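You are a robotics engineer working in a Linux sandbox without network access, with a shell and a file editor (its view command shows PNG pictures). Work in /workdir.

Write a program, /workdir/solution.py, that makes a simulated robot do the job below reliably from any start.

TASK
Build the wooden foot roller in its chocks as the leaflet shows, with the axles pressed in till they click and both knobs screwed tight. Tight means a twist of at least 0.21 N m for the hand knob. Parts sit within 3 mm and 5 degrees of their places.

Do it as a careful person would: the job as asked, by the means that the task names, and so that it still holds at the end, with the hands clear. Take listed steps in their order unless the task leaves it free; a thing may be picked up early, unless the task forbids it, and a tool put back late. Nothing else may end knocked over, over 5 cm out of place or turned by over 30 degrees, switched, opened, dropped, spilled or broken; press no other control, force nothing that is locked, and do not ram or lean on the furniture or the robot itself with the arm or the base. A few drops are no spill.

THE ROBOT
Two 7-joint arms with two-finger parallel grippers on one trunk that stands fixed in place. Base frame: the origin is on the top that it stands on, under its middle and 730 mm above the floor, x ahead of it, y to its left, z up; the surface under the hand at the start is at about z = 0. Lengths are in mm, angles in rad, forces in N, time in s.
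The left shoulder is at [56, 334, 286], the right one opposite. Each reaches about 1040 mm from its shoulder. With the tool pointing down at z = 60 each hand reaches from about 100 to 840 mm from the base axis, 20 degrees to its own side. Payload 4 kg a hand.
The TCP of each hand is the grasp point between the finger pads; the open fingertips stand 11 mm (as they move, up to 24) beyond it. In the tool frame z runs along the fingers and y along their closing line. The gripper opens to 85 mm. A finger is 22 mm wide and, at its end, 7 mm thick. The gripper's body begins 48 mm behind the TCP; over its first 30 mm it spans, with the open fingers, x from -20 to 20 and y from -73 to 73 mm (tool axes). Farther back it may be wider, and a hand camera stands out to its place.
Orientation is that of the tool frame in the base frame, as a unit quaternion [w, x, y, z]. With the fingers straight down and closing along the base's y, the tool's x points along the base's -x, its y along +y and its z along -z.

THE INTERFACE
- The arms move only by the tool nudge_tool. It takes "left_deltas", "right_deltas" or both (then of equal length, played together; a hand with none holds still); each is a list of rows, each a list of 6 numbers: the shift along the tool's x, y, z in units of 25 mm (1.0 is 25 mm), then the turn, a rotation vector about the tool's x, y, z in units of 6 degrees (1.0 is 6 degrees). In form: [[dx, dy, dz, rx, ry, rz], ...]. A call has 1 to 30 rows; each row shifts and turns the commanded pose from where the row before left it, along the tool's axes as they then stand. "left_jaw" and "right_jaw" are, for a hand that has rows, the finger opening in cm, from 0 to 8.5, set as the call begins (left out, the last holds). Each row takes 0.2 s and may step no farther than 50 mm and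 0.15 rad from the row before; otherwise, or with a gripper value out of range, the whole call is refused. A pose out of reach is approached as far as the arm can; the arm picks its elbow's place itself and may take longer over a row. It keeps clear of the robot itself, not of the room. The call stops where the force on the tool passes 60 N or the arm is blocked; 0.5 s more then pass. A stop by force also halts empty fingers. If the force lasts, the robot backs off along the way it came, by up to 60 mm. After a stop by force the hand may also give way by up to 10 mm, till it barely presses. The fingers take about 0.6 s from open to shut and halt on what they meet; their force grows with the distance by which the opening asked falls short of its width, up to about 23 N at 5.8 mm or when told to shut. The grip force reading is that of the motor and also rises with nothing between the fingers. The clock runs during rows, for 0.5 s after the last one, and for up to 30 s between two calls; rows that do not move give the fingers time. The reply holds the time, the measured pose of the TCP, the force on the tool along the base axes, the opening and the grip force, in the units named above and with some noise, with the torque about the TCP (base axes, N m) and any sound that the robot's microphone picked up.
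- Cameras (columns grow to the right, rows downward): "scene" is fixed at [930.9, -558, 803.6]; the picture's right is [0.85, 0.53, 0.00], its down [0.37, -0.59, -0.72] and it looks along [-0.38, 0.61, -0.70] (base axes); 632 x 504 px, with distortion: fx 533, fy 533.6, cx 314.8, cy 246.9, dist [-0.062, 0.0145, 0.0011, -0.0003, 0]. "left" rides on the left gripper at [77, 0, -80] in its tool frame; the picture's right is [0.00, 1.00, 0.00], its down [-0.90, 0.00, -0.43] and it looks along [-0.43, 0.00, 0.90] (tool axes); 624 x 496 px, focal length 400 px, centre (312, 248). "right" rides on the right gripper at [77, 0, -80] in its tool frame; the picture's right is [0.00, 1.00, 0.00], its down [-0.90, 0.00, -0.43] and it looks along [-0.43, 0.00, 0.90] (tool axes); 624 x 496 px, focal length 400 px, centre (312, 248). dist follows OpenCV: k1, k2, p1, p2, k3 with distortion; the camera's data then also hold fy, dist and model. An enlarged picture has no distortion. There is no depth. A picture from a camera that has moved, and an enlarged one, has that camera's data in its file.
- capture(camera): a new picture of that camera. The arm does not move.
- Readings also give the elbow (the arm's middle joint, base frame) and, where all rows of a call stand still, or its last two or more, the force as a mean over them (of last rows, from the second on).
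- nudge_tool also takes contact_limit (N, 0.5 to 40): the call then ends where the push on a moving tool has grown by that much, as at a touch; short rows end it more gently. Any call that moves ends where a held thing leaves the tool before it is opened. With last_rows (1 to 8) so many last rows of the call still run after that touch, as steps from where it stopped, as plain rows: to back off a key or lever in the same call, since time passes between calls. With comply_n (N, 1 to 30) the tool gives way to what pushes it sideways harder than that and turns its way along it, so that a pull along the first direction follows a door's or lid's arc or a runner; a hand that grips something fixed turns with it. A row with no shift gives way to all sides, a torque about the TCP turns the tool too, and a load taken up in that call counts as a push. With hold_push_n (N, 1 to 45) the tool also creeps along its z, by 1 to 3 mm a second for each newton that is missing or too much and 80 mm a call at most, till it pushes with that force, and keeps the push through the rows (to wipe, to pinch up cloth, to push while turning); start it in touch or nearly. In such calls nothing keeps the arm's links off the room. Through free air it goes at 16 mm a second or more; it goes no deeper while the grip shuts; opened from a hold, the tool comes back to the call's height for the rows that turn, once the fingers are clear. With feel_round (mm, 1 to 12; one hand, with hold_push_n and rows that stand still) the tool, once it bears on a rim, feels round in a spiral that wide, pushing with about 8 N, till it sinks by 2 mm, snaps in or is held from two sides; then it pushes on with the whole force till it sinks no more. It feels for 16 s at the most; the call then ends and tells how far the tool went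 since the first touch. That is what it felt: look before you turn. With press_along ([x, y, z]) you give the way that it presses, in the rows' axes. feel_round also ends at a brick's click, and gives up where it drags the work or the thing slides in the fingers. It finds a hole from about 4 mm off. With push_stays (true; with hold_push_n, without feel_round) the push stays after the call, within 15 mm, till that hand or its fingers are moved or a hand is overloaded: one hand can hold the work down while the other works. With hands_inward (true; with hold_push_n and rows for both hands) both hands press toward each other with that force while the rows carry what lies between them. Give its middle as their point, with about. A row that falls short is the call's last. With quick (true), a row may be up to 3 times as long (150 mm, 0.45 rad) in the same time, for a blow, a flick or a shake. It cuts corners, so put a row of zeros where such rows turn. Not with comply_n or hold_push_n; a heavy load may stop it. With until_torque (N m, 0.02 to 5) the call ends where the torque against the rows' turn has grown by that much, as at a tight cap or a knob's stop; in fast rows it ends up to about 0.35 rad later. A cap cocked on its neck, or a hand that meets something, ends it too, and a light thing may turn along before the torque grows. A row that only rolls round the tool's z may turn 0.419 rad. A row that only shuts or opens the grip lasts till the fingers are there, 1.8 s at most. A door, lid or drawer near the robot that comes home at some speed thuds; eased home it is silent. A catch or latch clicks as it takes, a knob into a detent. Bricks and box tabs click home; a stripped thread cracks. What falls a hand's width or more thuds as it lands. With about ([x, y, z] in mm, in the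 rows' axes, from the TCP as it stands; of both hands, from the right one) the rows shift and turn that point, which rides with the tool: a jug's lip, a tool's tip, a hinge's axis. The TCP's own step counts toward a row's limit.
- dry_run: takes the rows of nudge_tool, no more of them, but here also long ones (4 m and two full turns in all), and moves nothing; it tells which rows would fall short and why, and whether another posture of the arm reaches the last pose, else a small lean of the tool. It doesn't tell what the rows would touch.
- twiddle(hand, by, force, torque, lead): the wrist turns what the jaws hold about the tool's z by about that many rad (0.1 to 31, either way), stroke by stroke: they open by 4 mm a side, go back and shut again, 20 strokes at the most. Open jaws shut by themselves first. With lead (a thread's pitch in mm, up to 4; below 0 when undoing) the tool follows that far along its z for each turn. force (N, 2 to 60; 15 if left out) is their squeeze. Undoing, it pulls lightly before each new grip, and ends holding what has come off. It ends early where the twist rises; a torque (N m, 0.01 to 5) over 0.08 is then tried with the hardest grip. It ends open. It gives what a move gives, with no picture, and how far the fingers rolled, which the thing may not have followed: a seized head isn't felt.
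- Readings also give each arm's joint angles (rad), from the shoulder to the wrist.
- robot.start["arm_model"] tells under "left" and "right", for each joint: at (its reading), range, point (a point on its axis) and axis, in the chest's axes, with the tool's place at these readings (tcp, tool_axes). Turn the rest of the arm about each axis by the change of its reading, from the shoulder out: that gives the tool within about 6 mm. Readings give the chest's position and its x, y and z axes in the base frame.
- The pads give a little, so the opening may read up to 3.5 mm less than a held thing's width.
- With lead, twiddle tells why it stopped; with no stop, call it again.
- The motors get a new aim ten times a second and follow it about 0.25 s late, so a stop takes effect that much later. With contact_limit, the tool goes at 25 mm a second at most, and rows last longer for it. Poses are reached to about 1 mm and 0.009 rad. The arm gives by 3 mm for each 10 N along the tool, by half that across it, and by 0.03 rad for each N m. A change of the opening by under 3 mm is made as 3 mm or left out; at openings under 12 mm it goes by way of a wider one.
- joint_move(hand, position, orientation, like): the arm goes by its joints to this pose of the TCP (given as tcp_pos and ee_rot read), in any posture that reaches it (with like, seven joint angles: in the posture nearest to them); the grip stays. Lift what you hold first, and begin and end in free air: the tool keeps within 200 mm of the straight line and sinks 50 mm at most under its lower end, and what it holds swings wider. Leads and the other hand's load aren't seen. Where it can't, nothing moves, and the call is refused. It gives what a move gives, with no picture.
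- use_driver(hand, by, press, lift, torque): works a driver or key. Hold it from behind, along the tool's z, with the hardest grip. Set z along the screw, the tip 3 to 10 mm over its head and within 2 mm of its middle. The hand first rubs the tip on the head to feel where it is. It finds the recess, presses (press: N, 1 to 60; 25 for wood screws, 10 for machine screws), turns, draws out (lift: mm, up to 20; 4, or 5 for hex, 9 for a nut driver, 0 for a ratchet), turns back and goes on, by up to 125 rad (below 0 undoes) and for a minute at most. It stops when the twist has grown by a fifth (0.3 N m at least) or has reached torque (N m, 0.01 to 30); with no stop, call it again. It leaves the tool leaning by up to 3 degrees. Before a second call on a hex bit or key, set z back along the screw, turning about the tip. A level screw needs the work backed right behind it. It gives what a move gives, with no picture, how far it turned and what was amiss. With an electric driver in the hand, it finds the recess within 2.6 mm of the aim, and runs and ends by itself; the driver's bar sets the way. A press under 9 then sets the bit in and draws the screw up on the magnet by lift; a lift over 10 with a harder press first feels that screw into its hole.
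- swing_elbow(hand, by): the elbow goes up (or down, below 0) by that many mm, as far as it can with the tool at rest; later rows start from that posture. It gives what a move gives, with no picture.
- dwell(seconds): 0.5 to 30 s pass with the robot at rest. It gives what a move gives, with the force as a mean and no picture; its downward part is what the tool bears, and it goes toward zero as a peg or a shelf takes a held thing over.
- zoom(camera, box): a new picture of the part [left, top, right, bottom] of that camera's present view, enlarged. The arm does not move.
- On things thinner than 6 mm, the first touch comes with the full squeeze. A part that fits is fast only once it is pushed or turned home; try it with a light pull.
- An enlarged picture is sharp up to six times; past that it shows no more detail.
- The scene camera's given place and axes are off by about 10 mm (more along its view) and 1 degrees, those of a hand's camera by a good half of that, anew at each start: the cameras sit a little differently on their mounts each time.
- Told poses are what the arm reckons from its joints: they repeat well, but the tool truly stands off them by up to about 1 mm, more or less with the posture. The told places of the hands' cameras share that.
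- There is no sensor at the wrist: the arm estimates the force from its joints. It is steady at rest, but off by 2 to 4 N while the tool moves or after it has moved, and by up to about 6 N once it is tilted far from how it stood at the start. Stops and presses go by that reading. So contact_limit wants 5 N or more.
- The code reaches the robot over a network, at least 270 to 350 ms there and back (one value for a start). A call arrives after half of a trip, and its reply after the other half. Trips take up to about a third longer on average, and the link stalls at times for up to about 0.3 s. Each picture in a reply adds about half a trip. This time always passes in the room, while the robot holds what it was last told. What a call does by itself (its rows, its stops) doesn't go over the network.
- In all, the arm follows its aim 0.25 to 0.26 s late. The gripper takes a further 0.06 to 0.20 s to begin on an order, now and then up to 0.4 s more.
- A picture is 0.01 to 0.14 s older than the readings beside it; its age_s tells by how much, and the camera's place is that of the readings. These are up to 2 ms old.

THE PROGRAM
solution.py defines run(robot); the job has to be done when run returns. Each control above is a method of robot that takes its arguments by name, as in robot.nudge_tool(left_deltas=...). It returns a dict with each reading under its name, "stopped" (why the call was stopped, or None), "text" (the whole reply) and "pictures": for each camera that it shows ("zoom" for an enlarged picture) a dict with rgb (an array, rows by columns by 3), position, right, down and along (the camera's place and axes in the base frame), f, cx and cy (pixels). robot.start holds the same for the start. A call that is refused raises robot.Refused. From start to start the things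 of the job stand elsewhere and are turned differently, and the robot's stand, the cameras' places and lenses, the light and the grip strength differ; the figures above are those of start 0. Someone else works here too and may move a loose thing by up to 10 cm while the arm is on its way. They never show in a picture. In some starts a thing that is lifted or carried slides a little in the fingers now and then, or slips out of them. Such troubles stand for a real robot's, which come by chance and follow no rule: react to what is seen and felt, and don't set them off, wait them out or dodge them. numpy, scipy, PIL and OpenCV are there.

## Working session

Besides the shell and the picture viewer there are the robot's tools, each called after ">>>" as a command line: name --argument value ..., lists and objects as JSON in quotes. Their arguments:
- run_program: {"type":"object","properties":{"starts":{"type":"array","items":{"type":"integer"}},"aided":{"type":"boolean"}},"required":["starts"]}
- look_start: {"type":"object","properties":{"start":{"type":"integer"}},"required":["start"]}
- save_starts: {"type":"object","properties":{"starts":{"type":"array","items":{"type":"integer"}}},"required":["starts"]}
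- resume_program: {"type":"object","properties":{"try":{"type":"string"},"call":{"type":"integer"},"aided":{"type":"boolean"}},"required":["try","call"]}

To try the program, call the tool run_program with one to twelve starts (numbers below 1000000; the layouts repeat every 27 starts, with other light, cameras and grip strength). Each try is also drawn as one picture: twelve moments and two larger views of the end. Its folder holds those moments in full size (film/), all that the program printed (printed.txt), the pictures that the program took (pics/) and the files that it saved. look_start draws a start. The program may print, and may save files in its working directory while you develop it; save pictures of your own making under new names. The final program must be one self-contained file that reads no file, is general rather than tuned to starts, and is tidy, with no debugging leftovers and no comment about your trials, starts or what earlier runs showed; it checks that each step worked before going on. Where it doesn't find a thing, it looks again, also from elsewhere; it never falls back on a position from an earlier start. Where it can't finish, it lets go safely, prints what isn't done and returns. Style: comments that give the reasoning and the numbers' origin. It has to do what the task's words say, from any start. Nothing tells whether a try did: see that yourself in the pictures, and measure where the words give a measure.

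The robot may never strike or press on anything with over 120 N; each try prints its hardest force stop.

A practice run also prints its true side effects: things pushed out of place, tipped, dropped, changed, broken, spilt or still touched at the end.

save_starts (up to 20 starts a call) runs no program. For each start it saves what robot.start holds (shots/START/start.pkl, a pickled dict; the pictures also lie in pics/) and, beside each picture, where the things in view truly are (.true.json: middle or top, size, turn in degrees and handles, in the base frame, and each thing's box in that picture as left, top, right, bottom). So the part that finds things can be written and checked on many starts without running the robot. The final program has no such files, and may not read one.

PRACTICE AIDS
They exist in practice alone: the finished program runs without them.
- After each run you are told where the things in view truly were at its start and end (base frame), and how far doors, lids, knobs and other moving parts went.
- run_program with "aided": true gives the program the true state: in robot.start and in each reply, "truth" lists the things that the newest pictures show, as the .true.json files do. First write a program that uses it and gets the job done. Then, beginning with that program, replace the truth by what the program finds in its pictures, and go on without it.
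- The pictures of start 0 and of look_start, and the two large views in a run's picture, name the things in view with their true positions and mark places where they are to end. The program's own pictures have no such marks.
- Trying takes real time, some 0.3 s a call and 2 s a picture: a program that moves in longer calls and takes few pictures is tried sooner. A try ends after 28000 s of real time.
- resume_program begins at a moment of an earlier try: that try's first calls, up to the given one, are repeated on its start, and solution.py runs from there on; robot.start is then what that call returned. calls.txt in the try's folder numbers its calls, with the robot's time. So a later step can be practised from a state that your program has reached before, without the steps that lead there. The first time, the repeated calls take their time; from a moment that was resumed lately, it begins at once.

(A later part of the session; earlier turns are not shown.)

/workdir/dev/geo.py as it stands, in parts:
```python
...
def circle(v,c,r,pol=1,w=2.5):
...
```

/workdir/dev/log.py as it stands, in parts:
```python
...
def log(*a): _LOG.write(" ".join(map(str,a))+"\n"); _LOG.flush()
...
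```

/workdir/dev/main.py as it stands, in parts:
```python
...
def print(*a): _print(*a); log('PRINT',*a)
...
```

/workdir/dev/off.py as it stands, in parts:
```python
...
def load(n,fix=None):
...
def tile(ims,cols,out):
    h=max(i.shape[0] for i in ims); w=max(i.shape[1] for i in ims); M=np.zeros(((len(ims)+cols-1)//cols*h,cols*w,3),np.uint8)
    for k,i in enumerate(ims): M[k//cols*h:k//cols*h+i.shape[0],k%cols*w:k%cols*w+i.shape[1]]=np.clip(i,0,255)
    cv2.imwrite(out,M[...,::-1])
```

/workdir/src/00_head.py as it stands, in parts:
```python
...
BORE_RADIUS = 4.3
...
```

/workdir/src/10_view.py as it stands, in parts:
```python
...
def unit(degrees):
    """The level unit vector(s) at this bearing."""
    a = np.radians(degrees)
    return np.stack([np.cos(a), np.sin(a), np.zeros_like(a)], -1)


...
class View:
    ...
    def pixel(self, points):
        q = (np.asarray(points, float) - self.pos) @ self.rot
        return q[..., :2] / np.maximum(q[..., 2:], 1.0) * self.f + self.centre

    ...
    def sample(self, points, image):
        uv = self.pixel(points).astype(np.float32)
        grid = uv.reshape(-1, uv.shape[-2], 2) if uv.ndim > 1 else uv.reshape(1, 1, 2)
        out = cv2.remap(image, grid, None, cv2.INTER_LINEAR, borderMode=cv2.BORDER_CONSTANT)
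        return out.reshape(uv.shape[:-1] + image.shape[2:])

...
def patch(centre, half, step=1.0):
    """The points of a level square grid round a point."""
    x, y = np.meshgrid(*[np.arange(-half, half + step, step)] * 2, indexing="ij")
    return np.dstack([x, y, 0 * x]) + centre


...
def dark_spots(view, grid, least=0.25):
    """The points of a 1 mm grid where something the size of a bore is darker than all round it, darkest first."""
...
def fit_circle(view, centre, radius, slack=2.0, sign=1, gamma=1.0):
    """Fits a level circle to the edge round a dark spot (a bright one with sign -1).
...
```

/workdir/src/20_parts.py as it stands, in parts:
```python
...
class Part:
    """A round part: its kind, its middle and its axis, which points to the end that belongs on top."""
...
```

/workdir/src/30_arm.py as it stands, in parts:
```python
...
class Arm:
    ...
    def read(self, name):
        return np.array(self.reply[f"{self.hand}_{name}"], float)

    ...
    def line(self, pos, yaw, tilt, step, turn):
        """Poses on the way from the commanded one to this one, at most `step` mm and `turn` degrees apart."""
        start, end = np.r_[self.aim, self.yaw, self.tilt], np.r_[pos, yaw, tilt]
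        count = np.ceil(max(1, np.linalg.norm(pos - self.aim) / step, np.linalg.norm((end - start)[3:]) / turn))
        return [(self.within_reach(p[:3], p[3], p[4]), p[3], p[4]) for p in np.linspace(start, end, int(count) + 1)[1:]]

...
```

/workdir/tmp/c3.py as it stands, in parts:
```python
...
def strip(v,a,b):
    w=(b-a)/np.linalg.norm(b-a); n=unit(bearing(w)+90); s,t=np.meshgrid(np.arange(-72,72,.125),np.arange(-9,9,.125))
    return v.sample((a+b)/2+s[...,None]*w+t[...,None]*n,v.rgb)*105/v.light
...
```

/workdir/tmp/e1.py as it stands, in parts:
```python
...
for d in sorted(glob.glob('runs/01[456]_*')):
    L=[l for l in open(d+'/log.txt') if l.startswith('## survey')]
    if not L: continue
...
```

>>> run_program --starts '[28,29]' --aided true

```text
start 28: the program ran to its end; ended at 2361 s after 1297 calls; force stops 0; side effects: none; picture: runs/018_start28/film.png
truly, at the start (base frame, mm): ribbed roller middle [605.0, -395.0, 35.0], turned 50.0 degrees; studded roller middle [611.0, 267.0, 35.0], turned -129.0 degrees; waisted roller middle [577.0, 140.0, 35.0], turned 105.0 degrees; studded roller middle [635.0, -239.0, 35.0], turned -33.0 degrees; ribbed roller middle [554.0, 231.0, 35.0], turned -162.0 degrees; studded roller middle [628.0, -135.0, 35.0], turned 103.0 degrees; ribbed roller middle [500.0, -276.0, 35.0], turned 58.0 degrees; waisted roller middle [511.0, -345.0, 35.0], turned 157.0 degrees; ribbed roller middle [628.0, 145.0, 35.0], turned 90.0 degrees; studded roller middle [469.0, 215.0, 35.0], turned 180.0 degrees; spacer middle [633.0, -195.0, 59.0], turned 90.0 degrees; spacer middle [633.0, 45.0, 59.0], turned 90.0 degrees; side rail with holes middle [423.0, -75.0, 20.0], turned 90.0 degrees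; axle middle [438.0, -465.0, 76.0], turned 90.0 degrees; axle middle [438.0, -420.0, 76.0], turned 90.0 degrees; axle middle [438.0, -375.0, 76.0], turned 90.0 degrees
truly, at the end (base frame, mm): ribbed roller middle [605.0, -395.0, 35.0], turned 50.0 degrees; studded roller middle [611.0, 267.0, 35.0], turned -129.0 degrees; waisted roller middle [577.0, 140.0, 35.0], turned 105.0 degrees; studded roller middle [635.0, -239.0, 35.0], turned -32.0 degrees; ribbed roller middle [554.0, 231.0, 35.0], turned -162.0 degrees; studded roller middle [628.0, -135.0, 35.0], turned 103.0 degrees; ribbed roller middle [534.0, -155.0, 51.0], turned 48.0 degrees; waisted roller middle [546.0, -334.0, 27.0], turned 107.0 degrees; ribbed roller middle [628.0, 145.0, 35.0], turned 90.0 degrees; studded roller middle [469.0, 215.0, 35.0], turned 180.0 degrees; spacer middle [633.0, -195.0, 59.0], turned 90.0 degrees; spacer middle [633.0, 45.0, 59.0], turned 90.0 degrees; side rail with holes middle [422.0, -75.0, 20.0], turned 90.0 degrees; axle middle [533.0, -155.0, 76.0], turned 101.0 degrees; axle middle [533.0, -35.0, 76.0], turned -9.0 degrees; axle middle [533.0, -115.0, 76.0], turned 93.0 degrees
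Setback: the fingers shut to 0 mm where 8 were expected.
Setback: injected axle.
Setback: there is no room to take the axle part.
Setback: there is no room to take the axle part.
Setback: injected roller.
Setback: the studded part is not where it was seen.
Setback: the studded part is not where it was seen.
Setback: the studded part is not where it was seen.
Setback: the studded part is not where it was seen.
Setback: the studded part is not where it was seen.
Setback: the studded part is not where it was seen.
Setback: the studded part is not where it was seen.
Setback: the studded part is not where it was seen.
Setback: the studded part is not where it was seen.
Setback: the studded part is not where it was seen.
Not finished, as ten tries in a row have fitted nothing. Not done: lower rollers, upper rollers, spacers, top rail, knobs.

start 29: the program ran to its end; ended at 2601 s after 1254 calls; force stops 0; side effects: none; picture: runs/018_start29/film.png
truly, at the start (base frame, mm): ribbed roller middle [631.0, 44.0, 35.0], turned -170.0 degrees; studded roller middle [579.0, 248.0, 35.0], turned -64.0 degrees; waisted roller middle [608.0, 372.0, 35.0], turned -143.0 degrees; studded roller middle [545.0, -177.0, 35.0], turned 137.0 degrees; ribbed roller middle [449.0, 406.0, 35.0], turned -177.0 degrees; studded roller middle [677.0, -290.0, 35.0], turned -97.0 degrees; ribbed roller middle [620.0, -305.0, 35.0], turned -152.0 degrees; waisted roller middle [558.0, -239.0, 35.0], turned 117.0 degrees; ribbed roller middle [633.0, 234.0, 35.0], turned 123.0 degrees; studded roller middle [539.0, 357.0, 35.0], turned 72.0 degrees; spacer middle [633.0, -95.0, 59.0], turned 90.0 degrees; spacer middle [633.0, 145.0, 59.0], turned 90.0 degrees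; side rail with holes middle [423.0, 25.0, 20.0], turned 90.0 degrees; axle middle [438.0, -365.0, 76.0], turned 90.0 degrees; axle middle [438.0, -320.0, 76.0], turned 90.0 degrees; axle middle [438.0, -275.0, 76.0], turned 90.0 degrees
truly, at the end (base frame, mm): ribbed roller middle [533.0, 64.0, 97.0], turned -170.0 degrees; studded roller middle [533.0, -55.0, 97.0], turned 164.0 degrees; waisted roller middle [533.0, 24.0, 97.0], turned -86.0 degrees; studded roller middle [533.0, 65.0, 51.0], turned 175.0 degrees; ribbed roller middle [533.0, 105.0, 51.0], turned -173.0 degrees; studded roller middle [533.0, -16.0, 51.0], turned -91.0 degrees; ribbed roller middle [533.0, -56.0, 51.0], turned -129.0 degrees; waisted roller middle [533.0, 25.0, 51.0], turned 121.0 degrees; ribbed roller middle [533.0, -16.0, 97.0], turned 140.0 degrees; studded roller middle [533.0, 105.0, 97.0], turned 20.0 degrees; spacer middle [532.0, -98.0, 75.0], turned 89.0 degrees; spacer middle [533.0, 147.0, 75.0], turned 99.0 degrees; side rail with holes middle [533.0, 25.0, 130.0], turned 90.0 degrees; hand knob middle [533.0, -97.0, 150.0], turned 27.0 degrees; hand knob middle [533.0, 147.0, 150.0], turned 156.0 degrees; small yellow t-shirt middle [243.0, -379.0, 28.0], its own corners (two of the hem, then the upper outer ends) [[306.0, -397.0, 2.0], [277.0, -310.0, 2.0], [247.0, -283.0, 1.0], [287.0, -461.0, 1.0]], the middle of its top edge [143.0, -358.0, 2.0], 20% lying open
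Setback: injected axle.
Setback: injected axle.
Setback: injected roller.
Setback: the fingers shut to 8 mm where 32 were expected.
Setback: injected roller.
Setback: the fingers shut to 8 mm where 20 were expected.
Setback: injected knob.
Setback: the fingers shut to 8 mm where 32 were expected.
Setback: the knob part is not where it was seen.
The foot roller is built.
```

```bash
cd /workdir && cat > dev/ev.sh <<'E'
# ev.sh RUN [from] [to] : the events of a run, compact
grep -n -E '^(##|PRINT|STATE)|heard|out of reach|feel_round<' runs/$1/log.txt | python3 -c "
import sys,re
L=[l.rstrip() for l in sys.stdin]; out=[]
for l in L:
    n=int(l.split(':')[0])
    if not int('${2:-0}')<=n<=int('${3:-99999}'): continue
    if '## survey' in l:
        P=re.findall(r\"'(\w+\[[^']*)'\",l); l=f'{n}:survey {len(P)} '+' '.join(p for p in P if '][' in p or abs(float(p.split(',')[2].strip(' ]'))-{'axl':76,'spa':59,'kno':24}.get(p[:3],35))>1)+' '+l[l.index('missing'):]
    if '## choose' in l: continue
    if l.endswith('turn 0 along -1.0 ends False cost 0') : continue
    l=re.sub(r'\{.*?\} ->|F\[.*?\]|## |the commanded.*','',l) if 'survey' not in l else l
    print(l[:${4:-170}])
"
E
bash dev/ev.sh 018_start28 0 1150
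```

```text
51:survey 19  missing {}
57:sight axle[437.6, -467.1, 76.0]
64:take True right yaw -90 tilt 0 turn 0 along -1.0 ends False cost 0 load [ 0.8  0.  14.6]
68:129.6 r feel_round<lower<_l2   [530.7, -159.2, 89.8] y-89.5  gap 8.0 ['the right tool went since the first touch: [-2.2, -2.5, -1.7]', 'heard: snap', 'stopped in row 3
76:sight axle[437.7, -420.7, 76.0]
83:take True right yaw -90 tilt 0 turn 0 along -1.0 ends False cost 0 load [ 0.6  0.  15.7]
85:158.4 r t2<lower<_l2   [532.0, -116.6, 252.9] y-90.4  gap 22.4 ['heard: thud']
87:STATE INJECT axle f=0.89 [('axle', [-39, 73], 24, 99)]
94:PRINT Setback: the fingers shut to 0 mm where 8 were expected.
162:survey 18 axle[604.9, -118.3, 16.0][0.99, 0.14, 0.0] missing {}
167:sight axle[437.5, -375.9, 76.0]
174:take True right yaw -90 tilt 0 turn 0 along -1.0 ends False cost 0 load [-0.4  0.  15. ]
178:329.4 r feel_round<lower<_l2   [529.9, -117.8, 91.3] y-90.0  gap 8.0 ['the right tool went since the first touch: [-2.2, -3.0, -11.4]', 'stopped in row 3 (right hand)
180:331.5 r rise<press_axle<fit   -> [531.9, -116.3, 89.7] y-90.0  gap 8.0 ['heard: snap']
188:sight axle[437.7, -330.8, 76.0]
195:take True right yaw -90 tilt 0 turn 0 along -1.0 ends False cost 0 load [-1.  -0.  14.8]
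199:365.7 r feel_round<lower<_l2   [530.2, -77.7, 91.6] y-90.1  gap 8.0 ['the right tool went since the first touch: [-2.7, -3.2, -10.9]', 'stopped in row 3 (right hand):
201:367.8 r rise<press_axle<fit   -> [531.9, -76.2, 90.3] y-90.2  gap 8.0 ['heard: snap']
209:sight axle[437.6, -286.0, 76.0]
216:take True right yaw -90 tilt 0 turn 0 along -1.0 ends False cost 0 load [-0.6 -0.  13.9]
218:393.5 r t2<lower<_l2   [474.3, -189.0, 250.0] y-90.0  gap 22.4 ['heard: thud']
220:STATE INJECT axle f=0.16 [('axle', [-39, 74], 24, 99)]
221:PRINT Setback: injected axle.
289:survey 16 axle[470.7, -158.3, 16.0][0.33, 0.94, 0.0] axle[610.0, -117.6, 16.0][0.99, 0.14, 0.0] missing {}
294:sight axle[601.8, -116.6, 16.0][0.99, 0.13, 0.0]
295:take False right yaw -172 tilt 0 turn 0 along 50 ends False cost inf load None
301:sight axle[602.5, -116.7, 16.0][0.99, 0.13, 0.0]
310:take True right yaw -172 tilt -20 turn 0 along -30 ends False cost 40 load [33.6 -0.  22.1]
318:put_down axle[523.3, -429.2, 16.0][0.34, 0.94, -0.0]
324:sight axle[525.0, -427.1, 16.0][0.34, 0.94, 0.0]
333:take True right yaw -110 tilt 0 turn 0 along -50 ends False cost 1 load [49.3 -0.  21.9]
348:629.8 l rise<press_axle<fit   -> [532.0, -36.8, 89.1] y90.2  gap 8.0 ['heard: snap']
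357:sight ribbed[499.4, -276.6, 35.0]
361:sight ribbed[498.9, -276.5, 35.0]
365:take True right yaw -170 tilt 0 turn 0 along 10.0 ends False cost 2 load [-0.5  0.  26. ]
371:put_down ribbed[523.3, -429.2, 35.0]
373:PRINT Setback: there is no room to take the axle part.
442:survey 15 axle[469.6, -158.0, 16.0][0.4, 0.92, 0.0] missing {}
444:PRINT Setback: there is no room to take the axle part.
511:survey 15 axle[470.8, -157.7, 16.0][0.4, 0.92, 0.0] missing {}
517:sight axle[470.3, -158.5, 16.0][0.36, 0.93, 0.0]
526:take True left yaw 69 tilt 0 turn 0 along 0 ends False cost 35 load [-0.5 -0.  22.3]
532:put_down axle[424.4, 145.2, 16.0][-0.0, 1.0, -0.0]
538:sight axle[424.4, 145.4, 16.0][0.0, 1.0, 0.0]
547:take True left yaw 90 tilt 0 turn 0 along -50 ends False cost 4 load [-49.8   0.   21.8]
565:1030.7 r rise<press_axle<fit   -> [532.6, 3.9, 89.8] y-90.2  gap 8.0 ['heard: snap']
573:sight ribbed[524.6, -429.4, 35.0]
577:sight ribbed[524.7, -429.5, 35.0]
581:take True right yaw -90 tilt 0 turn 0 along 10.0 ends False cost 0 load [-0.2 -0.  27.3]
591:sight waisted[510.3, -345.6, 35.0]
595:sight waisted[510.0, -345.5, 35.0]
599:take True right yaw -90 tilt 0 turn 0 along 10.0 ends False cost 0 load [ 0.3 -0.  27.2]
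601:1089.9 r t2<lower<_l2   [510.2, -345.9, 226.9] y-90.1  gap 45.2 ['heard: thud']
603:STATE INJECT roller f=-0.10 [('waiste', [-258, 14], 27, 90)]
604:PRINT Setback: injected roller.
673:survey 13 waisted[546.6, -334.8, 28.0][0.94, 0.34, 0.0] missing {}
678:sight studded[634.3, -239.8, 35.0]
682:PRINT Setback: the studded part is not where it was seen.
750:survey 13 waisted[544.2, -335.8, 28.0][0.94, 0.34, 0.0] missing {}
755:sight studded[634.5, -239.8, 35.0]
759:PRINT Setback: the studded part is not where it was seen.
827:survey 13 waisted[546.4, -334.9, 28.0][0.94, 0.34, 0.0] missing {}
832:sight studded[634.4, -239.6, 35.0]
836:PRINT Setback: the studded part is not where it was seen.
904:survey 13 waisted[545.1, -335.6, 28.0][0.94, 0.34, 0.0] missing {}
909:sight studded[634.4, -239.8, 35.0]
913:PRINT Setback: the studded part is not where it was seen.
981:survey 13 waisted[545.9, -335.2, 28.0][0.94, 0.34, 0.0] missing {}
986:sight studded[634.3, -239.7, 35.0]
990:PRINT Setback: the studded part is not where it was seen.
1058:survey 13 waisted[545.3, -335.4, 28.0][0.94, 0.34, 0.0] missing {}
1063:sight studded[634.5, -239.6, 35.0]
1067:PRINT Setback: the studded part is not where it was seen.
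1135:survey 13 waisted[546.5, -336.0, 28.0][0.94, 0.34, 0.0] missing {}
1140:sight studded[634.3, -239.6, 35.0]
1144:PRINT Setback: the studded part is not where it was seen.
```

View /workdir/runs/018_start28/film.png

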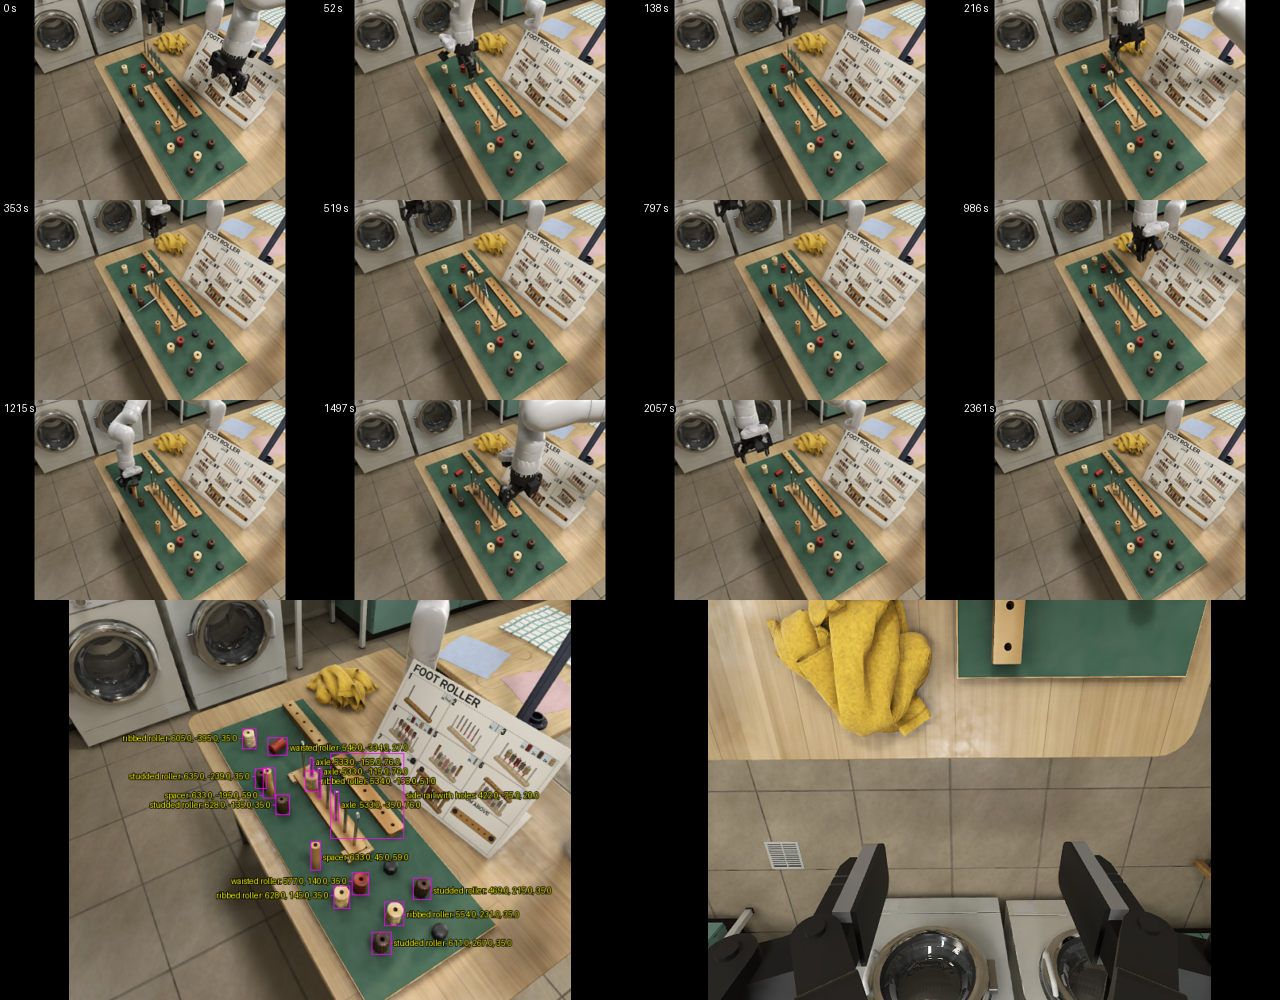

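```bash
cd /workdir && sed -n 674,682p runs/018_start28/log.txt | cut -c1-200; cat > tmp/e1.py <<'E'
import sys; sys.path.insert(0,'dev')
from off import *
import re
L=open('runs/018_start28/log.txt').read().split('\n')[674:682]
ns=[re.search(r'v\d+',l)[0] for l in L if 'PIC' in l]
ims=[]
for n in ns:
    v=load('runs/018_start28/'+n); part=Part('studded',[634.3,-239.8,35]); im=v.rgb.copy()
    cv2.circle(im,tuple(v.pixel(part.top).astype(int)),3,(0,255,0),-1); ims.append(im)
    for spot in dark_spots(v,patch(part.top,22)): print(n,spot,fit_circle(v,spot,BORE_RADIUS))
tile(ims,2,'tmp/o.png')
E
python3 tmp/e1.py
```

```text
## choose right studded[634.7, -240.0, 35.0] cost 2 yaw -90.0 Slot(kind='studded', place=-40.0, bottom=28.0)
1207.2 r travel<take<g  {'right_jaw': 4.8} -> [634.3, -239.9, 204.4] y-90.0 F[-0.9, -0.8, -1.3] gap 48.4 
1208.7 r travel<take<g   -> [634.7, -240.4, 150.3] y-90.0 F[-0.1, -0.7, -0.8] gap 48.4 
   PIC v194 sight off [-0.23 -0.21  0.27]
## sight studded[634.3, -239.8, 35.0]
1210.5 r descend<take<g   -> [633.5, -239.8, 150.7] y-90.0 F[0.6, -0.2, -0.8] gap 48.4 
1215.0 r touches<descend<take  {'contact_limit': 7.0} -> [633.9, -240.3, 60.0] y-90.0 F[-0.2, -0.5, 1.7] gap 48.4 
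   PIC v195 sight off [-0.14  0.05  0.31]
PRINT Setback: the studded part is not where it was seen.
v194 [ 634.3 -238.8   58. ] (array([ 634.27449222, -239.80729805,   58.        ]), 4.188694190349342, 1.0)
v194 [ 642.3 -221.8   58. ] (array([ 641.54670789, -223.32387229,   58.        ]), 4.756625825324972, 0.4583333333333333)
v195 [ 638.3 -226.8   58. ] (array([ 639.56713088, -227.29275646,   58.        ]), 4.472060140452485, 0.4375)
```

View /workdir/tmp/o.png

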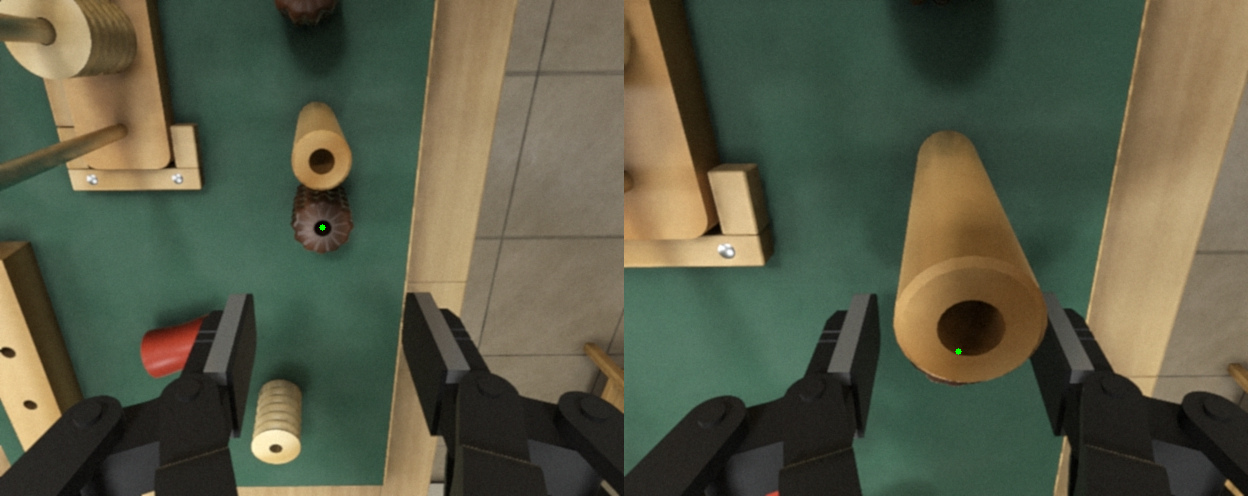

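```bash
cd /workdir && bash dev/ev.sh 018_start29 | grep -v -E 'sight (axle|ribbed|studded|waisted|spacer)\[[^]]*\]$|turn 0 along (10.0|34.0|-1.0) ends False cost [0-9] |press_axle'
```

```text
51:survey 19  missing {}
86:139.1 r t2<lower<_l2   [496.3, -131.9, 252.2] y-90.0  gap 21.6 ['heard: thud']
88:STATE INJECT axle f=0.43 [('axle', [-177, 25], 16, 90)]
89:PRINT Setback: injected axle.
157:survey 18 axle[557.0, -152.2, 16.0][0.87, 0.49, 0.0] missing {}
211:337.0 r t2<lower<_l2   [515.9, 18.5, 251.0] y-90.0  gap 21.6 ['heard: thud']
213:STATE INJECT axle f=0.59 [('axle', [-177, 25], 16, 90)]
214:PRINT Setback: injected axle.
282:survey 16 axle[558.9, -151.9, 16.0][0.87, 0.49, 0.0] axle[559.0, -27.5, 26.0][-0.95, 0.3, 0.0] missing {}
286:sight axle[561.0, -29.5, 26.0][0.97, -0.24, -0.0]
287:take False right yaw -374 tilt 0 turn 0 along -50 ends False cost 14 load None
291:sight axle[560.5, -29.6, 26.0][0.97, -0.24, -0.0]
299:take True right yaw -194 tilt 0 turn 0 along 40 ends False cost 9 load [-40.2   0.   11.5]
305:put_down axle[499.2, -328.4, 16.0][0.34, -0.94, 0.0]
311:sight axle[499.0, -326.9, 16.0][0.36, -0.93, -0.0]
320:take True right yaw -69 tilt 0 turn 0 along -40 ends False cost 32 load [-40.5  -0.   21.9]
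344:sight axle[557.3, -151.7, 16.0][0.88, 0.48, 0.0]
353:take True right yaw -151 tilt 0 turn 0 along 50 ends False cost 10 load [-49.8  -0.   22.9]
359:put_down axle[499.2, -303.4, 16.0][0.0, -1.0, 0.0]
365:sight axle[499.2, -303.4, 16.0][0.02, -1.0, -0.0]
374:take True right yaw -89 tilt 0 turn 0 along -40 ends False cost 32 load [-40.5  -0.   22.1]
426:740.0 l t2<lower<_l2   [539.0, 357.2, 227.7] y90.2  gap 45.9 ['heard: thud']
428:STATE INJECT roller f=-0.06 [('studde', [329, 43], 27, 90)]
429:PRINT Setback: injected roller.
498:survey 13 studded[571.5, 353.3, 28.0][0.98, 0.17, 0.0] missing {}
568:963.8 l t2<lower<_l2   [532.5, 66.6, 227.2] y92.3  gap 45.9 ['heard: thud']
570:STATE INJECT roller f=0.95 [('studde', [60, 94], 27, 90), ('studde', [329, 43], 27, 90)]
576:PRINT Setback: the fingers shut to 8 mm where 32 were expected.
645:survey 10 studded[571.9, 353.2, 28.0][0.98, 0.17, 0.0] studded[625.3, 86.6, 28.0][-0.98, 0.17, 0.0] missing {}
715:1200.8 l t2<lower<_l2   [596.6, 146.7, 227.0] y90.1  gap 44.8 ['heard: thud']
717:STATE INJECT roller f=0.13 [('studde', [60, 94], 27, 90), ('studde', [329, 43], 27, 90)]
718:PRINT Setback: injected roller.
787:survey 7 studded[571.6, 353.6, 28.0][0.98, 0.17, 0.0] studded[624.1, 87.5, 28.0][-0.98, 0.17, 0.0] missing {}
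810:sight studded[572.6, 354.6, 28.0][0.99, 0.1, 0.0]
818:take True left yaw 186 tilt -30 turn 90 along 0.0 ends False cost 12 load [ 0.2  0.  16.5]
826:put_down studded[572.7, 346.7, 35.0]
849:sight studded[625.1, 86.5, 28.0][-0.98, 0.21, 0.0]
857:take True left yaw 78 tilt 0 turn 0 along 0 ends True cost 19 load [ 0.2 -0.  16.7]
863:put_down studded[622.7, 271.7, 28.0][-0.17, -0.98, 0.0]
868:sight studded[623.7, 271.7, 28.0][-0.16, -0.99, -0.0]
876:take True left yaw 81 tilt 45 turn -90 along 0.0 ends False cost 9 load [-1.2 -0.  17.7]
884:put_down studded[572.7, 321.7, 35.0]
919:1524.3 l t2<lower<_l2   [531.4, 147.3, 272.3] y90.2  gap 33.9 ['heard: thud']
921:STATE INJECT spacer f=0.42 [('studde', [-79, 0], 97, 180)]
928:PRINT Setback: the fingers shut to 8 mm where 20 were expected.
955:survey 4  missing {}
973:put_down spacer[622.7, 271.7, 59.0]
1032:sight knob[444.0, 280.3, 24.0]
1042:1734.3 l t2<lower<_l2   [443.4, 280.0, 204.4] y90.2  gap 45.9 ['heard: thud']
1044:STATE INJECT knob f=-0.05 [('studde', [-79, 0], 97, 180)]
1045:PRINT Setback: injected knob.
1072:survey 2  missing {}
1077:sight knob[443.6, 278.4, 24.0]
1109:twist 0.43333333333333335
1116:sight knob[496.5, 244.4, 24.0]
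1128:STATE INJECT knob f=0.98 [('studde', [-80, -1], 97, 180)]
1135:PRINT Setback: the fingers shut to 8 mm where 32 were expected.
1203:survey 1 knob[739.7, -142.0, 16.0][1.0, 0.0, 0.0] missing {}
1208:PRINT Setback: the knob part is not where it was seen.
1275:survey 1 knob[540.5, -72.9, 150.0] missing {}
1278:sight knob[543.6, -69.6, 154.0][0.21, -0.98, -0.0]
1279:take False right yaw -168 tilt 0 turn 0 along -1.0 ends False cost 29 load None
1282:sight knob[542.7, -69.6, 154.0][0.16, -0.99, -0.0]
1289:take True right yaw -81 tilt 45 turn -90 along 4.5 ends False cost 38 load [ 2.3  0.  20. ]
1297:put_down knob[599.2, -228.4, 24.0]
1303:sight knob[599.7, -229.4, 24.0][-0.0, -0.0, -1.0]
1309:sight knob[599.2, -229.4, 24.0][-0.0, -0.0, -1.0]
1317:take True right yaw -90 tilt 45 turn -90 along -4.5 ends False cost 9 load [-3.7  0.  19.6]
1323:put_down knob[624.2, -303.4, 28.0][0.0, -1.0, 0.0]
1328:sight knob[617.2, -302.1, 28.0][-0.05, -1.0, -0.0]
1336:take True right yaw -93 tilt 45 turn -90 along 4.5 ends False cost 9 load [ 2.4 -0.  19.8]
1342:put_down knob[624.2, -328.4, 24.0]
1348:sight knob[624.7, -327.9, 24.0]
1387:twist 0.44333333333333336
1391:PRINT The foot roller is built.
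```

```bash
cd /workdir
cat tmp/room.py; sed -n 1,19p dev/mock.py | cut -c1-250; sed -n 75,120p dev/mock.py | cut -c1-250
```

```text
# map of where a dropped part can be got at, with the assembly in a given state
import sys; sys.path.insert(0,'dev')
from off import *
class Rb: start=pickle.load(open('shots/1/start.pkl','rb'))
def job(nopen,x=533,y=-25):
    j=Job(Rb); b=Rail([x,y,28],90)
    for a in j.arms: a.rail=b
    j.open=j.open[20-nopen:]; j.top=Rail(b.point(0,-110,28),90) if nopen>2 else Rail(b.point(0,0,138),90); j.stand=Rail(b.point(-300,-95,36),90); return j
class Go(Exception): pass
def verdict(j,p):
    j.parts=[p]; g=j.ground()
    if j.righting_grips(p): return 'R'
    if j.shifting_grips(p): return 's'
    def use(a): raise Go
    j.use=use
    try: j.shove(p)
    except Go: return 'p'
    return '-'
if __name__=='__main__':
  for kind,nopen,angs in(('knob',2,[None,0,45,90]),('ribbed',6,[None,0,45,90]),('axle',17,[0,30,60,90])):
    j=job(nopen); r,L=SIZES[kind]; print(kind,'rows: angle; groups: along -130,-60,0,66,130; ahead -70,-55,-42,42,55,70,85')
    for an in angs:
        o=''
        for al in(-130,-60,0,66,130):
            for ah in(-70,-55,-42,42,55,70,85):
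                p=Part(kind,j.base.point(al,ah,12+L/2),UP) if an is None else Part(kind,j.base.point(al,ah,12+r),unit(float(an)))
                o+=verdict(j,p)
            o+=' '
        print(o,an)
# control-flow test of solution.py with a kinematic mock and a simple world (vision results patched). args: layout seed p_touch p_slip
import sys,os,pickle,json,numpy as np,tempfile,copy
from scipy.spatial.transform import Rotation as Ro
arg=lambda i,d:type(d)(sys.argv[i]) if len(sys.argv)>i else d
n=arg(1,0); rng=np.random.default_rng(arg(2,0)); P=arg(3,0.); PS=arg(4,0.)
os.chdir(tempfile.mkdtemp()); G={'__name__':'sol'}; exec(compile(open('/workdir/solution.py').read(),'solution.py','exec'),G); globals().update({k:v for k,v in G.items() if not k.startswith('__') and k not in('print',)})
th={}
for c in ['scene','left','right']:
    for t in json.load(open(f'/workdir/shots/{n}/pics/000_{c}.true.json'))['things']: th[(t['name'],tuple(t['centre']))]=t
T=list(th.values()); sp=[t['centre'] for t in T if t['name']=='spacer']; base=Rail([sp[0][0]-100,np.mean(sp,0)[1],28],90)
tr=[t for t in T if 'holes' in t['name']][0]; stand=Rail(base.point(-300,-95,36),90)
W=[Part(t['name'].split()[0],t['centre'],unit(t['yaw']+90.) if t['tilt']>45 else UP) for t in T if 'roller' in t['name'] or t['name']=='spacer']+[Part('knob',base.point(350,-90,24)),Part('knob',base.point(400,130,24))]
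W+=[Part('axle',stand.point(p,0,76)) for p in STAND_PLACES]; held={}
def frames():
    f=sys._getframe()
    while f: yield f; f=f.f_back
def job(): return next(f.f_locals['self'] for f in frames() if isinstance(f.f_locals.get('self'),Job))
def local(fn,name): return next((f.f_locals.get(name) for f in frames() if f.f_code.co_name==fn),None)
def drop(kind,p):
        if name not in done and name!='lying_parts': done.add(name); o(*a,**k)
        return f(*a,**k)
    G[name]=g
cp=copy.deepcopy
def at(p):
    q=[q for q in W if q.kind==p.kind and level(q.middle-p.middle)<15]; return cp(q[0]) if q else None
def sl(v,g,p,b):
    q=at(p)
    if q and q.kind not in ONE_WAY_UP and q.axis@p.axis<0: q.axis=-q.axis
    return 1,q
both('upright_parts',lambda v,g:[cp(p) if p.kind!='knob' else Part('knob',at_height(p.middle,g.height(p.middle)+12)) for p in W if p.kind=='knob' or(p.upright and p.kind!='axle')])
both('lying_parts',lambda v,g,kind,b,c:[Part(kind,p.middle,unit(bearing(p.axis)%180)) for p in W if p.kind==kind and p.lying])
both('find_base_rail',lambda v:base); both('adjust_camera',lambda v,r,f:(f,r,6,.1))
both('find_bar',lambda v,b,size,top,o:(job().top or Rail(at_height(tr['centre'],28),tr['yaw'])) if top==28 else stand)
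both('refine_bar',lambda v,b,s:b); both('sight_upright',lambda v,p:at(p) if rng.random()>P/4 else None); both('find_top_rail',lambda v:job().top)
both('sight_lying',sl); both('sight_knob',lambda v,g,p:at(p))
both('holes_near',lambda v,r,pl,rad:{p:r.point(p) for p in pl if rad!=STAND_HOLE_RADIUS or not any(q.upright and level(q.middle-r.point(p))<3 for q in W)})
_f=Job.fetch; said=set()
def f2(self,parts):
    r=_f(self,parts)
    for p in parts:
        t=f"  STUCK {p.kind} {np.round(base.local(p.middle))} {p.axis.round(1)} near {[(q.kind,np.round(base.local(q.middle)).tolist()) for q in self.parts if q is not p and level(q.middle-p.middle)<130]} open {len(self.open)}"
        if not r and t not in said: said.add(t); print(t)
    return r
Job.fetch=f2
m=M(); G['run'](m); print(m.n,'calls',os.getcwd())
```

```bash
cd /workdir && cat > tmp/e1.py <<'E'
import sys; sys.path.insert(0,'dev')
from off import *
ims=[]
for n in ('v001','v007'):
    v=load('runs/018_start29/'+n); r=v.rail
    al,ah=np.meshgrid(np.arange(-180,180,.33),np.arange(-55,55,.33))
    g=r.middle+al[...,None]*unit(r.angle)+ah[...,None]*unit(r.angle-90); g[...,2]=22
    im=v.sample(g,v.rgb).copy()
    for a in range(-160,161,20): cv2.line(im,(int((a+180)/.33),0),(int((a+180)/.33),25),(255,255,255),1); cv2.putText(im,str(a),(int((a+180)/.33)-14,40),0,.4,(255,255,255))
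    ims.append(im)
tile(ims,1,'tmp/o.png')
E
python3 tmp/e1.py
```

```text
(no output)
```

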